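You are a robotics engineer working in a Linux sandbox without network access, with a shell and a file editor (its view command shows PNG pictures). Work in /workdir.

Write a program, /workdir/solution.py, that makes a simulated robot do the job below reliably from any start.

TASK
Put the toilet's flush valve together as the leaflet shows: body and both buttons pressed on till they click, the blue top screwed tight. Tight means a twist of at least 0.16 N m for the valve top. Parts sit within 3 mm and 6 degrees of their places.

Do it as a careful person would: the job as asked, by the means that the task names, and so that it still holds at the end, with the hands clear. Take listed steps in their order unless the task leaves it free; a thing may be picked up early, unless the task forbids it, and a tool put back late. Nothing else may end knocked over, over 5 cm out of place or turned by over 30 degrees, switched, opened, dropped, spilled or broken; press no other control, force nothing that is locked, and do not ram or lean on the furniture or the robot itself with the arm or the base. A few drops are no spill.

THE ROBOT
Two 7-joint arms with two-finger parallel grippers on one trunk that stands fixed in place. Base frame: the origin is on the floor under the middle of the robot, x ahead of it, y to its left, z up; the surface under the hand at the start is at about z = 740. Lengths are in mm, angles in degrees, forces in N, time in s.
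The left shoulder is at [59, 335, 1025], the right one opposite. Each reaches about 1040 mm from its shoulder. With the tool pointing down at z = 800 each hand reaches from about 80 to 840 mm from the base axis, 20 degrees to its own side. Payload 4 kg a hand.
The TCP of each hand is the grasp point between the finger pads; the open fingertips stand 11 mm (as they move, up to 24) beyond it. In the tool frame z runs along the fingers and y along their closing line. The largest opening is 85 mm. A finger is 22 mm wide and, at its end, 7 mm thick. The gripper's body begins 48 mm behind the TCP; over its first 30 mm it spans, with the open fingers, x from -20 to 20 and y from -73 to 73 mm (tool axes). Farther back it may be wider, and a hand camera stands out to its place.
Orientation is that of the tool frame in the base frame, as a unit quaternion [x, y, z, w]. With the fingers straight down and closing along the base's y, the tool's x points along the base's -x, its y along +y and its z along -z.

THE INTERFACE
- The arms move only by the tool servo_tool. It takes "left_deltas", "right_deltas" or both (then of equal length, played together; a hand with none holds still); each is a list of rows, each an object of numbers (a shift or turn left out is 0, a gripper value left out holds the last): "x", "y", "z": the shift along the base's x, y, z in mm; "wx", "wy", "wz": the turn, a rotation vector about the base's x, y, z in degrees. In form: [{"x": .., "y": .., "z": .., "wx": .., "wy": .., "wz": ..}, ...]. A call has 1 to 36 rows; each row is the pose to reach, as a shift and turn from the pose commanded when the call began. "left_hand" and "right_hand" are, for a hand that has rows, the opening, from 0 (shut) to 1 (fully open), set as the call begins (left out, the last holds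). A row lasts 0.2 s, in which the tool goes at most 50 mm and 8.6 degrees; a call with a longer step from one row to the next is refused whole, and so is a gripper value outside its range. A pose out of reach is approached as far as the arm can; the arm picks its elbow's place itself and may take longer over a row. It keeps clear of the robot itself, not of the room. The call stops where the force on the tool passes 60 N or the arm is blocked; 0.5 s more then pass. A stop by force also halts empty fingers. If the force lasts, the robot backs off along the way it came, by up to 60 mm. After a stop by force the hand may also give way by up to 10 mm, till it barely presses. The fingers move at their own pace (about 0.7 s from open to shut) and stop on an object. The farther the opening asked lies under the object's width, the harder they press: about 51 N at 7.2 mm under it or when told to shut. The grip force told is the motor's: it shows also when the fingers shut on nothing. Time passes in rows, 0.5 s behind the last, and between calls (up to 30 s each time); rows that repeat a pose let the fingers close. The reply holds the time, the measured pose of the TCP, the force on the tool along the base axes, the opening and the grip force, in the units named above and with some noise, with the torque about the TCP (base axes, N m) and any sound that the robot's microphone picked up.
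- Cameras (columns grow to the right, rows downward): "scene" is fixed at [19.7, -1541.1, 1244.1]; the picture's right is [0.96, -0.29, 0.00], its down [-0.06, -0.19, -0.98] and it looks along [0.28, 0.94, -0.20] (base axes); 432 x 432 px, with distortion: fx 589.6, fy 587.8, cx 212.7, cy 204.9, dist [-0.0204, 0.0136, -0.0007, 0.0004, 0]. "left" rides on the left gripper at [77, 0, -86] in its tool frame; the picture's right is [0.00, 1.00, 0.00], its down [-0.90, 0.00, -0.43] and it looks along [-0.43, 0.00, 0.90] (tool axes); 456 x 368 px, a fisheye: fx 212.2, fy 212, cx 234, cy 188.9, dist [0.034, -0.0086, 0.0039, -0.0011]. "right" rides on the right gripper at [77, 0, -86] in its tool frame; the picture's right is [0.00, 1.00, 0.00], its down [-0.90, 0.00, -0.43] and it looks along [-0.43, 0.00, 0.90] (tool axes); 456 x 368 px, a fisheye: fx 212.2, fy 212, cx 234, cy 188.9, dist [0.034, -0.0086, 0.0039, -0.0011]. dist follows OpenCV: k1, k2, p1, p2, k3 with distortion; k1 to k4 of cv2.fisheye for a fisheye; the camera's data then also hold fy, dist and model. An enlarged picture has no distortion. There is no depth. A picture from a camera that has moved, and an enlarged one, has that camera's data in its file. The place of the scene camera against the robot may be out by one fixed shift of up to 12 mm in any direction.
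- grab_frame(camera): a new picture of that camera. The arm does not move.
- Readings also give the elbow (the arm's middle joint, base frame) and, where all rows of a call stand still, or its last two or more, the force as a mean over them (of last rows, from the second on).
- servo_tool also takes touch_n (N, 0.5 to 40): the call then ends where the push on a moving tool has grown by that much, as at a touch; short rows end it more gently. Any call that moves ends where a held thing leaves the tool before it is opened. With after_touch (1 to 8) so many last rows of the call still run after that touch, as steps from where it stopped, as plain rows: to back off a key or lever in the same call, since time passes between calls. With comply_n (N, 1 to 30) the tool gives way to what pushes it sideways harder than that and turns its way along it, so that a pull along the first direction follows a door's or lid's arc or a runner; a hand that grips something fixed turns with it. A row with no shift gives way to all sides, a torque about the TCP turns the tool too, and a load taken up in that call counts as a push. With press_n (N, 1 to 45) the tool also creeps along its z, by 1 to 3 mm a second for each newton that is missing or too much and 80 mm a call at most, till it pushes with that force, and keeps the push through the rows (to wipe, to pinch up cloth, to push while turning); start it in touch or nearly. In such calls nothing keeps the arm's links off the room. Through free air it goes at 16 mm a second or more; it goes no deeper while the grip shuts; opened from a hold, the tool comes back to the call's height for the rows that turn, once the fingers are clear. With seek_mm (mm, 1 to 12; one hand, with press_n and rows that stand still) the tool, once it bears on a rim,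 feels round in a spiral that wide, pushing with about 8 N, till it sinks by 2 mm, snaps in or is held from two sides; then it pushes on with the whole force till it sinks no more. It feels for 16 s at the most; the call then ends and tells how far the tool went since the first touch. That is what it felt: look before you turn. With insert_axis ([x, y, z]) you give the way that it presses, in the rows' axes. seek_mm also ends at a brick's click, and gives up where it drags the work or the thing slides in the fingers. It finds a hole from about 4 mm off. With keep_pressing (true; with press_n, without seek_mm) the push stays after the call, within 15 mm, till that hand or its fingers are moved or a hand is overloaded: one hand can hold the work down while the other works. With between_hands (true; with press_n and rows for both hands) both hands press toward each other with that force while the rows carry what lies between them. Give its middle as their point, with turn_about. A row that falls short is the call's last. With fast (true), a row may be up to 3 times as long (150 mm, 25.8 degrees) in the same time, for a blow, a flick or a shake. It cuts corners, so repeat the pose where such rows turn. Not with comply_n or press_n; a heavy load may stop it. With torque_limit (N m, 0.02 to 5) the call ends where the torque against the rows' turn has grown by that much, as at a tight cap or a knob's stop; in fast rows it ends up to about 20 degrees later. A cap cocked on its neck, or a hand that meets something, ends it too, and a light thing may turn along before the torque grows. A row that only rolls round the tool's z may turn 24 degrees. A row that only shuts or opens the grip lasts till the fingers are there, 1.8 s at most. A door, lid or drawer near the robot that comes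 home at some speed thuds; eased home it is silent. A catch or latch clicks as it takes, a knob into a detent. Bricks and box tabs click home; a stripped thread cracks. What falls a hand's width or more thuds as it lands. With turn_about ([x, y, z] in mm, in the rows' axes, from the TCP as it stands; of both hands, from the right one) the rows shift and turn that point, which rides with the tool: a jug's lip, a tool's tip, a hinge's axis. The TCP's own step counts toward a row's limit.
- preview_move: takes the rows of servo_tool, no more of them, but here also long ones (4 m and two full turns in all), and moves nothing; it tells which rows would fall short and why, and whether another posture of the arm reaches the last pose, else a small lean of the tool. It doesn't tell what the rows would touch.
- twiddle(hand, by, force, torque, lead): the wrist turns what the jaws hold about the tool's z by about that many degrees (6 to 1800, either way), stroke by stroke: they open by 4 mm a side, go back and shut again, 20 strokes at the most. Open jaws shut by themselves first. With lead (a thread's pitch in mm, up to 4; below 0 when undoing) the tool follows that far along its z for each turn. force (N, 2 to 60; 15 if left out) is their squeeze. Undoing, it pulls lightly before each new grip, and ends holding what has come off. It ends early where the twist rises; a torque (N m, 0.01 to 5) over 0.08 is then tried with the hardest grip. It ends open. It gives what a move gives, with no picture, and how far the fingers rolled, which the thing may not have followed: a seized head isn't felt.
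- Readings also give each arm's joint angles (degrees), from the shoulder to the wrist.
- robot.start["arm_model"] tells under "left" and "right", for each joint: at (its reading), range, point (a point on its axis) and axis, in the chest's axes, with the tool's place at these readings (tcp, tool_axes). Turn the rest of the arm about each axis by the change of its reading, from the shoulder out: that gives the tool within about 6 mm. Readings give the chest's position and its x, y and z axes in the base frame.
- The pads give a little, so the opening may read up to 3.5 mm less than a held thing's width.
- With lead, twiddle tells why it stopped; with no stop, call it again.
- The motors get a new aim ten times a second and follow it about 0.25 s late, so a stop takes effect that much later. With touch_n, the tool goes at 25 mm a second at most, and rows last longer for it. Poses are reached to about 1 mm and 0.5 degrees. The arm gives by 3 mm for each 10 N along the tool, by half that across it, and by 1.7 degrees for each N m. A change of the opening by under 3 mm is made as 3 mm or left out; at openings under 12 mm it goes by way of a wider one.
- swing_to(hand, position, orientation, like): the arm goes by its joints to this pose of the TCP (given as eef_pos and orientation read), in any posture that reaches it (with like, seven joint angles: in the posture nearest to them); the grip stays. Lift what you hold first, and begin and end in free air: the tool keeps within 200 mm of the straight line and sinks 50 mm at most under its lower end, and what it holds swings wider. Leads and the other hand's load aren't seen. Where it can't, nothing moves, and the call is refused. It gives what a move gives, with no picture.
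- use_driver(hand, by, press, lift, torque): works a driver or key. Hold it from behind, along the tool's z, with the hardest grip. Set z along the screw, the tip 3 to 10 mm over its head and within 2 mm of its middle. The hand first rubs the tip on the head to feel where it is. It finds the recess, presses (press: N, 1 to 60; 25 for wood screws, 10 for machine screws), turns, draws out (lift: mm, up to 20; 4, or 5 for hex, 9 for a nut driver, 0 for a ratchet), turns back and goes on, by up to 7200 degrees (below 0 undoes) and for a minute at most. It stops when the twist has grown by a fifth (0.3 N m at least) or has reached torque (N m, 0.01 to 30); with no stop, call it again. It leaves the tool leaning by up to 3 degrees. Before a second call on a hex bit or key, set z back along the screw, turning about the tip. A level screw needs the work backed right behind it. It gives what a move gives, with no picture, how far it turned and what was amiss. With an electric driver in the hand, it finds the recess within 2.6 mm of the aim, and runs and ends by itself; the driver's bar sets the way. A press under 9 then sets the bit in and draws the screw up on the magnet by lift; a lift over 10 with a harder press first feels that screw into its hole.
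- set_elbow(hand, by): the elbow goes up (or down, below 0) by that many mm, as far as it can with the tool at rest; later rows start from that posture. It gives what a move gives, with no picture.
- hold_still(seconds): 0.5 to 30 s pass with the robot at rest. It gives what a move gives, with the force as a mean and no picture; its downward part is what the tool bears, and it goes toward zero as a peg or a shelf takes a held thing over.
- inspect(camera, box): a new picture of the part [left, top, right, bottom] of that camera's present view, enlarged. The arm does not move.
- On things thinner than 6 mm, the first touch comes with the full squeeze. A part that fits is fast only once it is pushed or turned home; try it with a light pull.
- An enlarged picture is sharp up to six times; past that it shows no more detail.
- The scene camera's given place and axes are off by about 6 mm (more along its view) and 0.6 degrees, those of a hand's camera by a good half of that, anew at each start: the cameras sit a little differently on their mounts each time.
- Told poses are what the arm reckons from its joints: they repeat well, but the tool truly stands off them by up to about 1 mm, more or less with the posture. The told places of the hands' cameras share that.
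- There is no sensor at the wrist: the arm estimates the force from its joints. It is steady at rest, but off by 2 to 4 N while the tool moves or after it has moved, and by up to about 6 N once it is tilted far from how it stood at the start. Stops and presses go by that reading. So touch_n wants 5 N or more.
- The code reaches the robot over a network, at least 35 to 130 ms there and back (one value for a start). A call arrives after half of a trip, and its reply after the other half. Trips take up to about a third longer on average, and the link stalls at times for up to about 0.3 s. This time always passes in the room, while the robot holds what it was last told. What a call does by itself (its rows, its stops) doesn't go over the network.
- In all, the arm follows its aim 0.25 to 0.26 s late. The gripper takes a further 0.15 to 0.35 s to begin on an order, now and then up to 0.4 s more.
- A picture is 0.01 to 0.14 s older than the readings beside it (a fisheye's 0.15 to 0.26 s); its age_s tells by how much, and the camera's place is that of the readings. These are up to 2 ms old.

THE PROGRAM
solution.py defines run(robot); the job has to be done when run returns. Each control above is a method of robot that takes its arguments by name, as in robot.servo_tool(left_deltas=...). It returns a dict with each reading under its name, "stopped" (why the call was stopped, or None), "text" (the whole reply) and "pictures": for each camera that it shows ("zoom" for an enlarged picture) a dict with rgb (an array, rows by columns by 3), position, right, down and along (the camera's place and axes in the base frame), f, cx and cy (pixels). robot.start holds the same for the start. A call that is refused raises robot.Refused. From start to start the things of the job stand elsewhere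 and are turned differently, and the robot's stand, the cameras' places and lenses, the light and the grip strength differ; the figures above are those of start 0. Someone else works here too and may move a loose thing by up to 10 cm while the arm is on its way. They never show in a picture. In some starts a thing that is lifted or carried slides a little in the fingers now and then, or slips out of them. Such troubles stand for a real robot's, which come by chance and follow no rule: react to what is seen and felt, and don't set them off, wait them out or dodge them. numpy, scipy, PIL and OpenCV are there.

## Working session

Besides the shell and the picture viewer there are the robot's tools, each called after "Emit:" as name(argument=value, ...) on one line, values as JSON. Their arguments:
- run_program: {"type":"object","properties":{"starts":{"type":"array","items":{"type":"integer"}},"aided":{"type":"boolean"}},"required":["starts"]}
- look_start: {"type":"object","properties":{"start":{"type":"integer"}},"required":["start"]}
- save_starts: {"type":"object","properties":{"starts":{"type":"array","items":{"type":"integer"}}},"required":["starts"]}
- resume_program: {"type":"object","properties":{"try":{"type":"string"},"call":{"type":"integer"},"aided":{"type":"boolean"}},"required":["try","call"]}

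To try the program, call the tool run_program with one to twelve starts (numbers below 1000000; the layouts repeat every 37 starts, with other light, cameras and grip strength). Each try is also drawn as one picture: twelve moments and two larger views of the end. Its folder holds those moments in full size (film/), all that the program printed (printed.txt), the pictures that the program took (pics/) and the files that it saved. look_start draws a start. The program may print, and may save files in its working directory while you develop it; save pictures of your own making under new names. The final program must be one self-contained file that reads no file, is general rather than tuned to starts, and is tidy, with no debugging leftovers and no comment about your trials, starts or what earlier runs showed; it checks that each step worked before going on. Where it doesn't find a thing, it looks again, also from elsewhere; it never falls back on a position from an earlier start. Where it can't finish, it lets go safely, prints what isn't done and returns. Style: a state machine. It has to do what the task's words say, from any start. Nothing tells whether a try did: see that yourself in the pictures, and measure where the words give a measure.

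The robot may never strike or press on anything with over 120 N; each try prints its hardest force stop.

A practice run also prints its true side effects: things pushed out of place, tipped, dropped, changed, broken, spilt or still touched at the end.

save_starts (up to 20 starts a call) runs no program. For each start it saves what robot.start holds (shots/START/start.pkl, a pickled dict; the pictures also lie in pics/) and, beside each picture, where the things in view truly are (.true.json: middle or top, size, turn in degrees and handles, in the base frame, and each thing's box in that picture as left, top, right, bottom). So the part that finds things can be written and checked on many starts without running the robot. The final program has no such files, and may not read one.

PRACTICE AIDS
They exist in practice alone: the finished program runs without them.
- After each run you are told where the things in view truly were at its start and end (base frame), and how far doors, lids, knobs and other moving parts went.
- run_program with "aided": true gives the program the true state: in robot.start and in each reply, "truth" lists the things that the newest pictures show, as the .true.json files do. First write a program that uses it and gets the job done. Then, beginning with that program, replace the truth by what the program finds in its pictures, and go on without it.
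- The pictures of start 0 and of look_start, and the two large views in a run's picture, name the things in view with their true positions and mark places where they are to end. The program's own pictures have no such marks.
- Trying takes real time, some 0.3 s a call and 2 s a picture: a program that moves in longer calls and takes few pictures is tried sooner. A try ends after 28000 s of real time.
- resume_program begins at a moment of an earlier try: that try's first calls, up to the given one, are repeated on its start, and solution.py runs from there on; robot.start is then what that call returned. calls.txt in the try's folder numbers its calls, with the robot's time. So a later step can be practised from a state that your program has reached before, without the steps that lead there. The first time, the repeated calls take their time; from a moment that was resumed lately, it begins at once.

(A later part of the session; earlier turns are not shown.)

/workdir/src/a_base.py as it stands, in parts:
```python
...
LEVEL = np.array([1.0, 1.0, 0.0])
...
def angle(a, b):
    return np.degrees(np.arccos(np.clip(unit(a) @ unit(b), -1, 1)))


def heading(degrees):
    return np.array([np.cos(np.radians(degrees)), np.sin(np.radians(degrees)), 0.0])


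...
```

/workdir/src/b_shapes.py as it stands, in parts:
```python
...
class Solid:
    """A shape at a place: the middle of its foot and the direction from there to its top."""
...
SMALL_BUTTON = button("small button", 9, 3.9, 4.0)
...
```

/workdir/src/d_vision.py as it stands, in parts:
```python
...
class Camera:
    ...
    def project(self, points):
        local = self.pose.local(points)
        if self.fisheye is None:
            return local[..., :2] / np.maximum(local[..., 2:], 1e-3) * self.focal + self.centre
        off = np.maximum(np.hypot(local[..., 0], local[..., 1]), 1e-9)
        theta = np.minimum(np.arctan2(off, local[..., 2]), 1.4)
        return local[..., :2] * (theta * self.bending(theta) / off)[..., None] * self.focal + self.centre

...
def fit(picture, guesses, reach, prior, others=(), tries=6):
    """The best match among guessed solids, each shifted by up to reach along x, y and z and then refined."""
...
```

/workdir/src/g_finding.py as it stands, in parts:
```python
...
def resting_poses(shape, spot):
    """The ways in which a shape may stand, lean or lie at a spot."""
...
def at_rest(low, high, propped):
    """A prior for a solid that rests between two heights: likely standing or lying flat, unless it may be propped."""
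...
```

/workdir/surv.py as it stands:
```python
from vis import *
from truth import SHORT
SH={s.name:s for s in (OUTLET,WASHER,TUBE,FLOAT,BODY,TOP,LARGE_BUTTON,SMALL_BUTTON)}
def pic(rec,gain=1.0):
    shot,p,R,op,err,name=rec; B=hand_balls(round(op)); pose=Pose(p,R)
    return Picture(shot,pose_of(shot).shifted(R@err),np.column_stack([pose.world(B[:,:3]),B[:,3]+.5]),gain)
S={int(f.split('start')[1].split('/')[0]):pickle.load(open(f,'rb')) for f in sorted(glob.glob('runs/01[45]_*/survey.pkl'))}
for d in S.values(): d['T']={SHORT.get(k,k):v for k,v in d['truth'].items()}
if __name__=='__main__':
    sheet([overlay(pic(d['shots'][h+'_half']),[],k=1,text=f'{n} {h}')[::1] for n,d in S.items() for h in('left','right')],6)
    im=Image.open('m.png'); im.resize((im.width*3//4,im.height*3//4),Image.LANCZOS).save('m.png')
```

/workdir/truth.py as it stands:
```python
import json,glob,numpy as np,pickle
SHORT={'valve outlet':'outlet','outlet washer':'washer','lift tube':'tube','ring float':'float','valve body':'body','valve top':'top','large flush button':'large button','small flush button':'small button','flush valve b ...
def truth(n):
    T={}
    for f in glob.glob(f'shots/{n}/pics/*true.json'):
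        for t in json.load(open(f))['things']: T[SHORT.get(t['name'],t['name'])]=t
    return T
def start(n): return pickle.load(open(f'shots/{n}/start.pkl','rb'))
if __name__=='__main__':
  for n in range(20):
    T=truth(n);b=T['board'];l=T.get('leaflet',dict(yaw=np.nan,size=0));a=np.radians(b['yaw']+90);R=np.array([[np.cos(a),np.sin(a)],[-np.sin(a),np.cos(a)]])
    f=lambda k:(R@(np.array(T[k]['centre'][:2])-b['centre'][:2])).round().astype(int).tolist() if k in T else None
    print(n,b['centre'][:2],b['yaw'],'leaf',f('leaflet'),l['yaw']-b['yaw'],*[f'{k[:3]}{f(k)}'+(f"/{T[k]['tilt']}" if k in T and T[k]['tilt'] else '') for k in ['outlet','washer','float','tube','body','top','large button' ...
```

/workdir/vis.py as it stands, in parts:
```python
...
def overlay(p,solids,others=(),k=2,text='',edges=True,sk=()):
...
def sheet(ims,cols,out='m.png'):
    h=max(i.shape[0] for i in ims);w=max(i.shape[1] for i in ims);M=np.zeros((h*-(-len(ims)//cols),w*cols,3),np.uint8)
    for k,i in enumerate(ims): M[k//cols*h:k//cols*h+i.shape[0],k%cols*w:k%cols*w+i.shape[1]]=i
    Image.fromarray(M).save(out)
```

View /workdir/m.png

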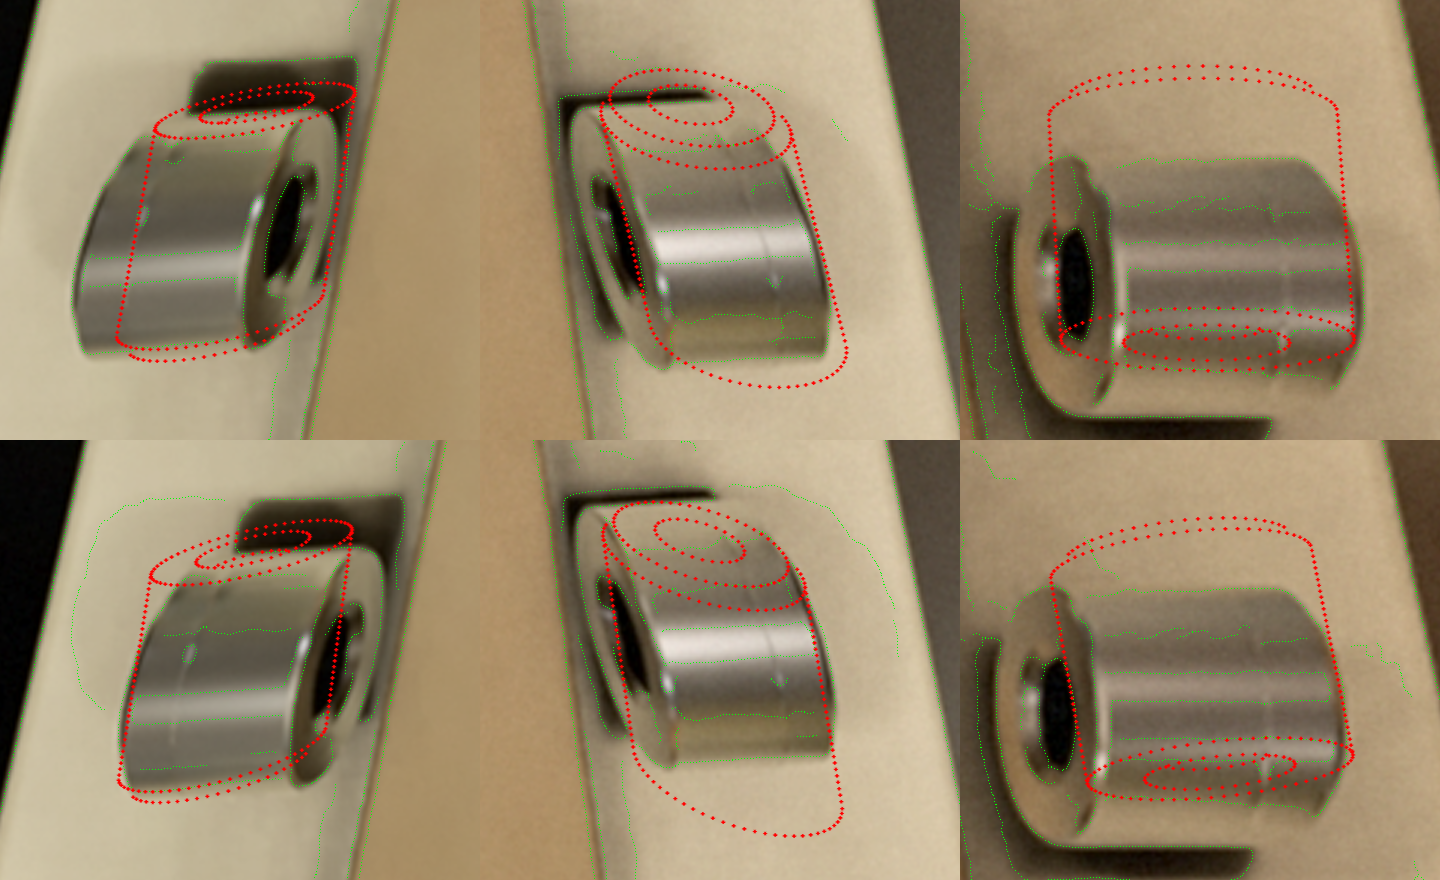

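```bash
cd /workdir && cat > t13.py <<'E'
import vis
from surv import *
ims=[]
for vis.NOISE,vis.FLOOR,vis.SIGMA in((3.5,.015,1.2),(3,.008,1.2),(3,.008,1.6)):
  for n,k in((41,'left_small flush button'),(41,'right_small flush button'),(44,'right_small flush button')):
    p=pic(S[n]['shots'][k]); t=S[n]['T']['small button']; c=np.array(t['centre'],float); a=heading(t['yaw']-90); s0=Solid(SMALL_BUTTON,c-8.6*a,a)
    pr=at_rest(740,748,True)
    s=fit(p,[s0],(3,3,2),pr); g=fit(p,resting_poses(SMALL_BUTTON,c*LEVEL+[3,-4,744]),(12,12,4),pr,tries=8)
    print(n,round(s.score,2),(s.middle-c).round(1),round(angle(s.axis,a)),'| search',round(g.score,2),(g.middle-c).round(1),round(angle(g.axis,a)))
    im=overlay(p,[s],k=3)[::-1,::-1]; u=(p.project(s.middle)*3).astype(int); ims.append(im[max(u[1]-190,0):u[1]+190,u[0]-240:u[0]+240][::-1,::-1])
sheet(ims[:6],3)
E
python3 t13.py
```

```text
41 0.62 [-2.2  0.4 -1.9] 2 | search 0.44 [-2.2  0.4 -1.9] 1
41 0.39 [ 5.5 -3.7  8.1] 3 | search 0.25 [ 5.1 -3.8  8. ] 3
44 0.66 [-0.6  1.3 -0.9] 1 | search 0.48 [-0.8  1.2 -1.3] 1
41 0.62 [-2.2  0.4 -1.9] 2 | search 0.43 [-2.3  0.3 -2.1] 1
41 0.39 [ 5.5 -3.7  8.1] 3 | search 0.24 [ 5.1 -3.9  8.1] 3
44 0.66 [-0.5  1.4 -0.7] 1 | search 0.48 [-0.8  1.2 -1.3] 1
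41 0.56 [-2.2  0.7 -1.8] 2 | search 0.3 [-3.  -0.2 -3.5] 2
41 0.35 [ 5.4 -4.2  9.1] 1 | search 0.2 [ 5.5 -4.2  9. ] 3
44 0.64 [-0.5  1.4 -0.7] 1 | search 0.46 [-0.8  1.2 -1.3] 1
```

View /workdir/m.png

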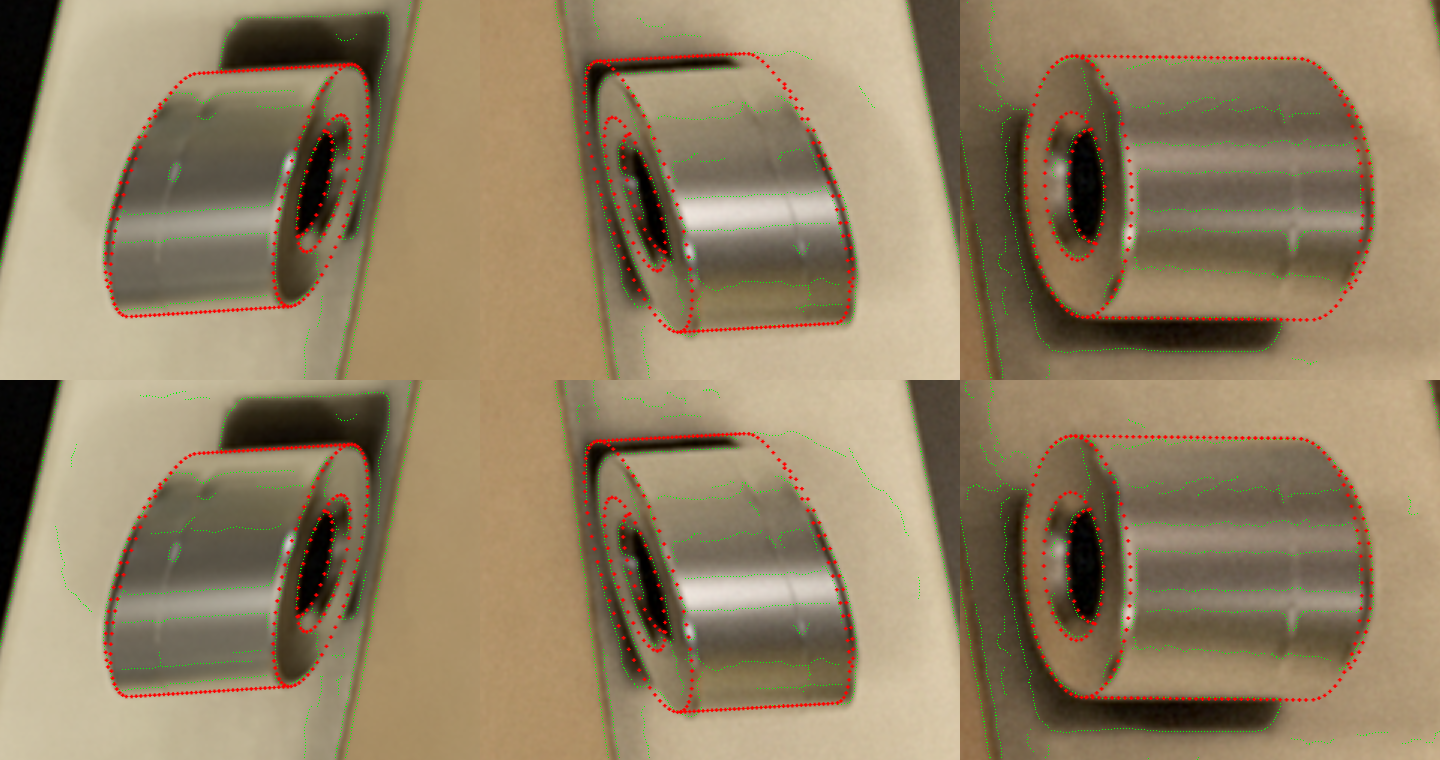

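```bash
cd /workdir && ls && cat build.sh && wc -l src/* && cat src/a_base.py src/b_shapes.py src/c_hand.py
```

```text
build.sh
dev_survey.py
e1.py
e10.py
e2.py
e3.py
e4.py
e5.py
e6.py
e7.py
e8.py
e9.py
fits.pkl
float_fit.png
k1.py
lb_fit.png
m.png
m1.py
m2.png
m2.py
m3.png
meas.py
mk.sh
montage.py
mounts.pkl
obs.pkl
out_fit.png
pics
pr.sh
runs
sb_fit.png
shots
solution.py
src
start0
surv.py
t1.py
t10.py
t11.py
t12.py
t13.py
t2.py
t3.py
t4.py
t5.py
t6.py
t7.py
t8.py
t9.py
top_fit.png
truth.py
tube_fit.png
two.sh
vis.py
wash_fit.png
xlib.py
#!/bin/bash
# build.sh [dev file appended]
cd /workdir; cat src/[a-z]_*.py $1 > solution.py; python3 -c "import ast;ast.parse(open('solution.py').read())"
  160 src/a_base.py
  138 src/b_shapes.py
   46 src/c_hand.py
  310 src/d_vision.py
  179 src/e_arm.py
  214 src/f_scene.py
   63 src/g_finding.py
 1110 total
"""Assembles a toilet's flush valve with two arms and their hand cameras.

The parts are solids of revolution. They are found by fitting their profiles to the edges and colours in the
pictures, and moved along paths that are checked against a model of the arms and of everything on the table.
A state machine (Job) takes one part after the other through pick, insert, check and press or tighten.
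Lengths are in mm, angles in degrees, forces in N.
"""
from collections import Counter
from dataclasses import dataclass, field, replace
from enum import Enum
from functools import cached_property, lru_cache
from itertools import islice, product

import cv2
import numpy as np
from scipy.spatial import cKDTree
from scipy.spatial.distance import cdist
from scipy.spatial.transform import Rotation

UP = np.array([0.0, 0.0, 1.0])
LEVEL = np.array([1.0, 1.0, 0.0])
TABLE_Z = 740.0
BOARD_Z = 748.0
BOARD_HALF = np.array([145.0, 280.0])


class Setback(Exception):
    """A step did not work."""


# ---------------------------------------------------------------------------------------------------- geometry

def length(v):
    return np.linalg.norm(v, axis=-1)


def unit(v):
    v = np.asarray(v, float)
    return v / np.maximum(length(v)[..., None], 1e-9)


def rotation_of(vector):
    return Rotation.from_rotvec(vector, degrees=True).as_matrix()


def turn(axis, degrees):
    return rotation_of(unit(axis) * degrees)


def turn_between(start, end):
    """The rotation vector that takes one orientation to another."""
    return Rotation.from_matrix(end @ start.T).as_rotvec(degrees=True)


def angle(a, b):
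    return np.degrees(np.arccos(np.clip(unit(a) @ unit(b), -1, 1)))


def heading(degrees):
    return np.array([np.cos(np.radians(degrees)), np.sin(np.radians(degrees)), 0.0])


def across(axis):
    """A unit vector square to the axis; level unless the axis is upright."""
    side = np.cross(UP, axis)
    return unit(side if length(side) > 1e-3 else np.cross([1.0, 0.0, 0.0], axis))


def axes_of(z, y):
    """The frame with this z axis whose y axis lies nearest to y."""
    x = unit(np.cross(y, z))
    return np.column_stack([x, np.cross(z, x), z])


def ramp(x, low, high):
    return np.clip((x - low) / (high - low), 0, 1)


def outside(*gaps):
    """The distance to a box, from how far a point lies beyond each pair of its faces; below zero inside."""
    gaps = np.array(gaps)
    return np.sqrt((np.maximum(gaps, 0) ** 2).sum(0)) + np.minimum(gaps.max(0), 0)


def segment(a, b, step):
    """Points spread evenly between two points, and the direction at each."""
    a, b = np.asarray(a, float), np.asarray(b, float)
    count = max(1, round(length(b - a) / step))
    return a + (np.arange(count)[:, None] + 0.5) / count * (b - a), np.tile(unit(b - a), (count, 1))


def circle(radius, height, step):
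    """Points spread evenly round a circle about the z axis, and the direction at each."""
    angles = np.linspace(0, 2 * np.pi, max(12, round(2 * np.pi * radius / step)), endpoint=False)
    c, s, zero = np.cos(angles), np.sin(angles), np.zeros_like(angles)
    return np.column_stack([radius * c, radius * s, zero + height]), np.column_stack([-s, c, zero])


def join(curves):
    return tuple(np.concatenate(column) for column in zip(*curves))


def lattice(reaches, steps):
    """A grid about zero."""
    ticks = [np.arange(-(reach // step), reach // step + 1) * step for reach, step in zip(reaches, steps)]
    return np.stack(np.meshgrid(*ticks, indexing="ij"), -1).reshape(-1, len(ticks)).astype(float)


def peaks(scores, places, count, apart):
    """The indices of the best positive scores whose places lie apart."""
    scores, found = scores.copy(), []
    while len(found) < count and scores.max() > 0:
        found.append(scores.argmax())
        scores[length(places - places[found[-1]]) < apart] = 0
    return found


@dataclass(frozen=True, eq=False)
class Pose:
    """A point and three axes, the columns of frame."""
    point: np.ndarray
    frame: np.ndarray

    @property
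    def along(self):
        return self.frame[:, 2]

    def world(self, points):
        return self.point + np.asarray(points) @ self.frame.T

    def local(self, points):
        return (points - self.point) @ self.frame

    def place(self, solid):
        """A solid that is given in these axes, in the base frame."""
        return solid.moved(self.point, self.frame)

    def take(self, solid):
        """A solid that is given in the base frame, in these axes."""
        return solid.moved(-self.point @ self.frame, self.frame.T)

    def shifted(self, shift):
        return Pose(self.point + shift, self.frame)

    def backed(self, distance):
        return self.shifted(-distance * self.along)

    def gap(self, other):
        """How far apart two poses are, a degree counting as two millimetres."""
        return length(other.point - self.point) + 2 * length(turn_between(self.frame, other.frame))

    def line(self, end, long_way=False):
        """Poses one row apart up to the end; the turn about the vertical may go the long way round."""
        _, _, z, w = Rotation.from_matrix(end.frame @ self.frame.T).as_quat()
        twist = (np.degrees(2 * np.arctan2(z, w)) + 180) % 360 - 180
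        twist -= np.copysign(360, twist) * long_way
        lean, shift = turn_between(self.frame, turn(UP, -twist) @ end.frame), end.point - self.point
        count = int(max(length(shift) / 42, np.hypot(twist, length(lean)) / 8)) + 1
        return [Pose(self.point + share * shift, turn(UP, share * twist) @ rotation_of(share * lean) @ self.frame)
                for share in np.arange(1, count + 1) / count]


# ------------------------------------------------------------------------------------------------------- parts

ORANGE, YELLOW, BLUE, WHITE, DARK = range(5)


class Shape:
    """A solid of revolution. A profile lists corners as radius, height and the colour of the face that follows."""

    def __init__(self, name, *profiles):
        self.name, self.profiles = name, profiles
        self.corners = np.array([corner[:2] for profile in profiles for corner in profile], float)
        self.faces = [(np.array(a[:2], float), np.array(b[:2], float), a[2] if len(a) > 2 else None)
                      for profile in profiles for a, b in zip(profile, profile[1:] + profile[:1]) if a[0] or b[0]]
        self.radius, self.height = self.corners.max(axis=0)
        self.size = np.hypot(self.radius, self.height / 2)
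        walls = {a[0] for a, b, _ in self.faces if a[0] == b[0] and b[1] > a[1]}
        self.cylinders = [(r, self.corners[self.corners[:, 0] > r - 2, 1].max()) for r in sorted(walls)]

    def carrying(self, part, height):
        """This shape with a part on its axis."""
        return Shape("valve", *self.profiles,
                     *([(r, h + height, *colour) for r, h, *colour in profile] for profile in part.profiles))

    def outline(self, eye):
        """Rims and silhouette lines for an eye in the shape's x-z plane."""
        step = self.size / 14
        curves = [circle(r, h, step) for r, h in self.corners if r > 0]
        for a, b, _ in self.faces:
            if a[0] == b[0] < eye[0] and b[1] - a[1] > 2:
                x = a[0] ** 2 / eye[0]
                y = np.sqrt(a[0] ** 2 - x ** 2)
                curves += [segment([x, side, a[1]], [x, side, b[1]], step / 2) for side in (y, -y)]
        return join(curves)

    @cached_property
    def paint(self):
        """Points on the coloured faces, with their normals and colours."""
        step, rings = self.size / 5, []
        for a, b, colour in self.faces:
            for (r, h), (dr, dh) in zip(*segment(a, b, step)) if colour is not None else ():
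                points = circle(r, h, step)[0]
                rings.append((points, dh * unit(points * LEVEL) - dr * UP, np.full(len(points), colour)))
        return join(rings)

    @cached_property
    def skin(self):
        """Points on the outer rims and walls, for checks of clearance."""
        hull = cv2.convexHull(np.float32(np.vstack([self.corners, [[0, 0]]]))).reshape(-1, 2)
        rims = [a for a in hull if a[0] > 0]
        rims += [p for a, b, _ in self.faces if b[1] - a[1] > 15 for p in segment(a, b, 15)[0]]
        return np.concatenate([circle(r, h, 12)[0] for r, h in rims])


@dataclass(frozen=True, eq=False)
class Solid:
    """A shape at a place: the middle of its foot and the direction from there to its top."""
    shape: Shape
    foot: np.ndarray
    axis: np.ndarray
    score: float = 0.0

    def at(self, height):
        return self.foot + height * self.axis

    @property
    def middle(self):
        return self.at(self.shape.height / 2)

    @property
    def tilt(self):
        return angle(self.axis, UP)

    @cached_property
    def pose(self):
        return Pose(self.foot, axes_of(self.axis, across(self.axis)))

    @cached_property
    def skin(self):
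        return self.pose.world(self.shape.skin)

    def moved(self, shift, rotation=np.eye(3)):
        return replace(self, foot=rotation @ self.foot + shift, axis=rotation @ self.axis)

    def set_on(self, spot):
        """The solid with its middle over a spot and its lowest point at the spot's height."""
        return self.moved(spot - [*self.middle[:2], self.skin[:, 2].min()])

    def distance(self, points):
        """Distance from points to the stack of cylinders that holds the solid; below zero inside."""
        offset = points - self.foot
        h = offset @ self.axis
        r = np.sqrt(np.maximum((offset ** 2).sum(-1) - h ** 2, 0))
        return np.min([outside(r - radius, np.maximum(h - top, -h)) for radius, top in self.shape.cylinders], axis=0)

    def hides(self, points, eye):
        """Which points have a face of this solid between them and the eye."""
        start, ray = self.pose.local(points), unit(eye - points) @ self.pose.frame
        rise = np.where(abs(ray[:, 2:]) < 1e-4, 1e-4, ray[:, 2:])
        (r, h), (dr, dh) = np.array([(a, b - a) for a, b, _ in self.shape.faces]).transpose(1, 2, 0)
        t, dt = (h - start[:, 2:]) / rise, dh / rise
        x, y = start[:, :1] + t * ray[:, :1], start[:, 1:2] + t * ray[:, 1:2]
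        dx, dy = dt * ray[:, :1], dt * ray[:, 1:2]
        a, b, c = dx * dx + dy * dy - dr * dr + 1e-12, x * dx + y * dy - r * dr, x * x + y * y - r * r
        square = b * b - a * c
        share = (-b + np.sqrt(abs(square)) * np.array([1, -1])[:, None, None]) / a
        reach = t + share * dt
        hit = (square >= 0) & (share > -1e-6) & (share < 1 + 1e-6) & (reach > 0.4)
        return (hit & (reach < length(eye - points)[:, None])).any(axis=(0, 2))


def button(name, radius, bore, dot):
    return Shape(name, [(0, 11), (bore, 11, DARK), (bore, 1.2), (bore + 1.2, 0), (radius, 0.2), (radius, 15.8),
                        (radius - 1.2, 17), (dot, 17.2, BLUE), (0, 17.2)])


def stem(name, radius):
    return Shape(name, [(0, 0), (radius, 0, WHITE), (radius, 9), (radius - 1, 10, WHITE), (0, 10)])


OUTLET = Shape("outlet", [(17, 0), (39.8, 0), (40.3, 1.5, DARK), (40.3, 10.3), (39.5, 12, DARK), (31, 12),
                          (31, 15.5, WHITE), (25.2, 16, WHITE), (25.2, 28.5), (23.7, 30, WHITE), (17, 29.8)],
               [(0, 26), (4, 26, WHITE), (4, 70.5), (2.5, 72), (0, 72)])
WASHER = Shape("washer", [(5.4, 0, ORANGE), (21.9, 0.3, ORANGE), (21.9, 5.7, ORANGE), (5.4, 6), (4.6, 5.2), (4.6, 0.8)])
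TUBE = Shape("tube", [(7, 0, DARK), (18, 0.2), (18, 3.6, DARK), (10, 4, DARK), (10, 82.8), (8.8, 84), (7, 84)])
FLOAT = Shape("float", [(12.2, 0, YELLOW), (22, 0.2, YELLOW), (22, 17.3, YELLOW), (22, 33.7, YELLOW), (12.2, 34),
                        (10.7, 32.5), (10.7, 1.5)])
BODY = Shape("body", [(27, 0), (28.8, 0, WHITE), (28.8, 15), (28.8, 33, WHITE), (28.8, 60, BLUE), (28.8, 66, WHITE),
                      (28.8, 96), (24.8, 96, WHITE), (24.8, 107), (23.8, 108), (22, 108), (22, 93), (25.7, 93),
                      (25.7, 1.3)])
TOP = Shape("top", [(0, 16, BLUE), (25.5, 16), (25.5, 1.5), (27, 0), (29.3, 0.2, BLUE), (29.3, 17.6), (28, 18.9, BLUE),
                    (0, 19)])
LARGE_BUTTON = button("large button", 13, 6.2, 5.8)
SMALL_BUTTON = button("small button", 9, 3.9, 4.0)
LARGE_STEM = stem("large stem", 6)
SMALL_STEM = stem("small stem", 3.65)
PEG = Shape("peg", [(0, 0), (5, 0), (5, 16), (0, 16)])


# -------------------------------------------------------------------------------------------------------- hand

CAMERA_AT = np.array([77.0, 0.0, -86.0])
FULL_OPENING = 85.0
LINK = 57.15


def link_angle(opening):
    return np.arcsin((opening / 2 - 5.3) / LINK)


def tip_reach(opening):
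    """How far the fingertips stand beyond the TCP."""
    return LINK * np.cos(link_angle(opening)) - 32.6


@lru_cache(maxsize=None)
def hand_balls(opening):
    """The hand in its tool frame, as balls: x, y, z, radius and the room that each is to keep."""
    half, tip = opening / 2, tip_reach(opening)
    swing = link_angle(FULL_OPENING) - link_angle(opening) - 0.12
    inner_joint, outer_joint = np.array([half + 7.4, tip - 44.3]), np.array([half + 25.3, tip - 50.8])
    knuckle = np.array([30.6, -83.5]) + 31.7 * np.array([np.cos(swing), np.sin(swing)])
    finger = [(x, half + 3.5, z, 3.5, 0) for x in (-7.5, 0, 7.5) for z in tip - np.linspace(3.5, 34, 6)]
    finger += [(0, half + 7.5, tip - back, 7, 0) for back in (14, 24, 34)]
    finger += [(x, *p, 7.5, 1) for x in (-12, 0, 12) for p in np.linspace(inner_joint, [12.7, -77], 5)]
    finger += [(x, *p, 8.5, 1) for x in (-6, 6) for p in np.linspace(outer_joint, knuckle, 4)]
    finger += [(0, *(inner_joint + outer_joint) / 2 + [0, 4], 10, 1)]
    finger += [(x, 20, -88, 21, 2) for x in (-17, 17)] + [(62, 24, -165, 25, 6)]
    palm = [(0, 0, z, 45, 4) for z in (-120, -160, -200)] + [(-40, 0, z, 22, 4) for z in (-100, -115)]
    palm += [(72, 0, -98, 28, 4), (50, 0, -125, 25, 4)]
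    return np.array(finger + [(x, -y, *rest) for x, y, *rest in finger] + palm)


def pad_outline(opening):
    """The edges of the finger pads that the hand's camera sees, in the tool frame."""
    tip = tip_reach(opening) + 0.7
    corner = np.array([6.1, 0, tip - 4.7]) + 4.7 * unit([86 + tip, 0, 66])
    lines = [([-10.85, 0, tip - 36], [-10.85, 0, tip - 5]), ([6, 0, tip], [-6, 0, tip]), (corner, corner + [0, 6, 0]),
             ([10.85, 1.6, tip - 36], [10.85, 1.6, tip - 5]), ([10.85, 6.65, tip - 36], [10.85, 6.65, tip - 5]),
             ([10.85, 2, tip - 37.3], [10.85, 6.5, tip - 37.3])]
    inner = [0, opening / 2 - 0.07, 0]
    return join([segment(a * [1, side, 1], b * [1, side, 1], length(a - b) / 12)
                 for a, b in np.array(lines) + inner for side in (1, -1)])
```

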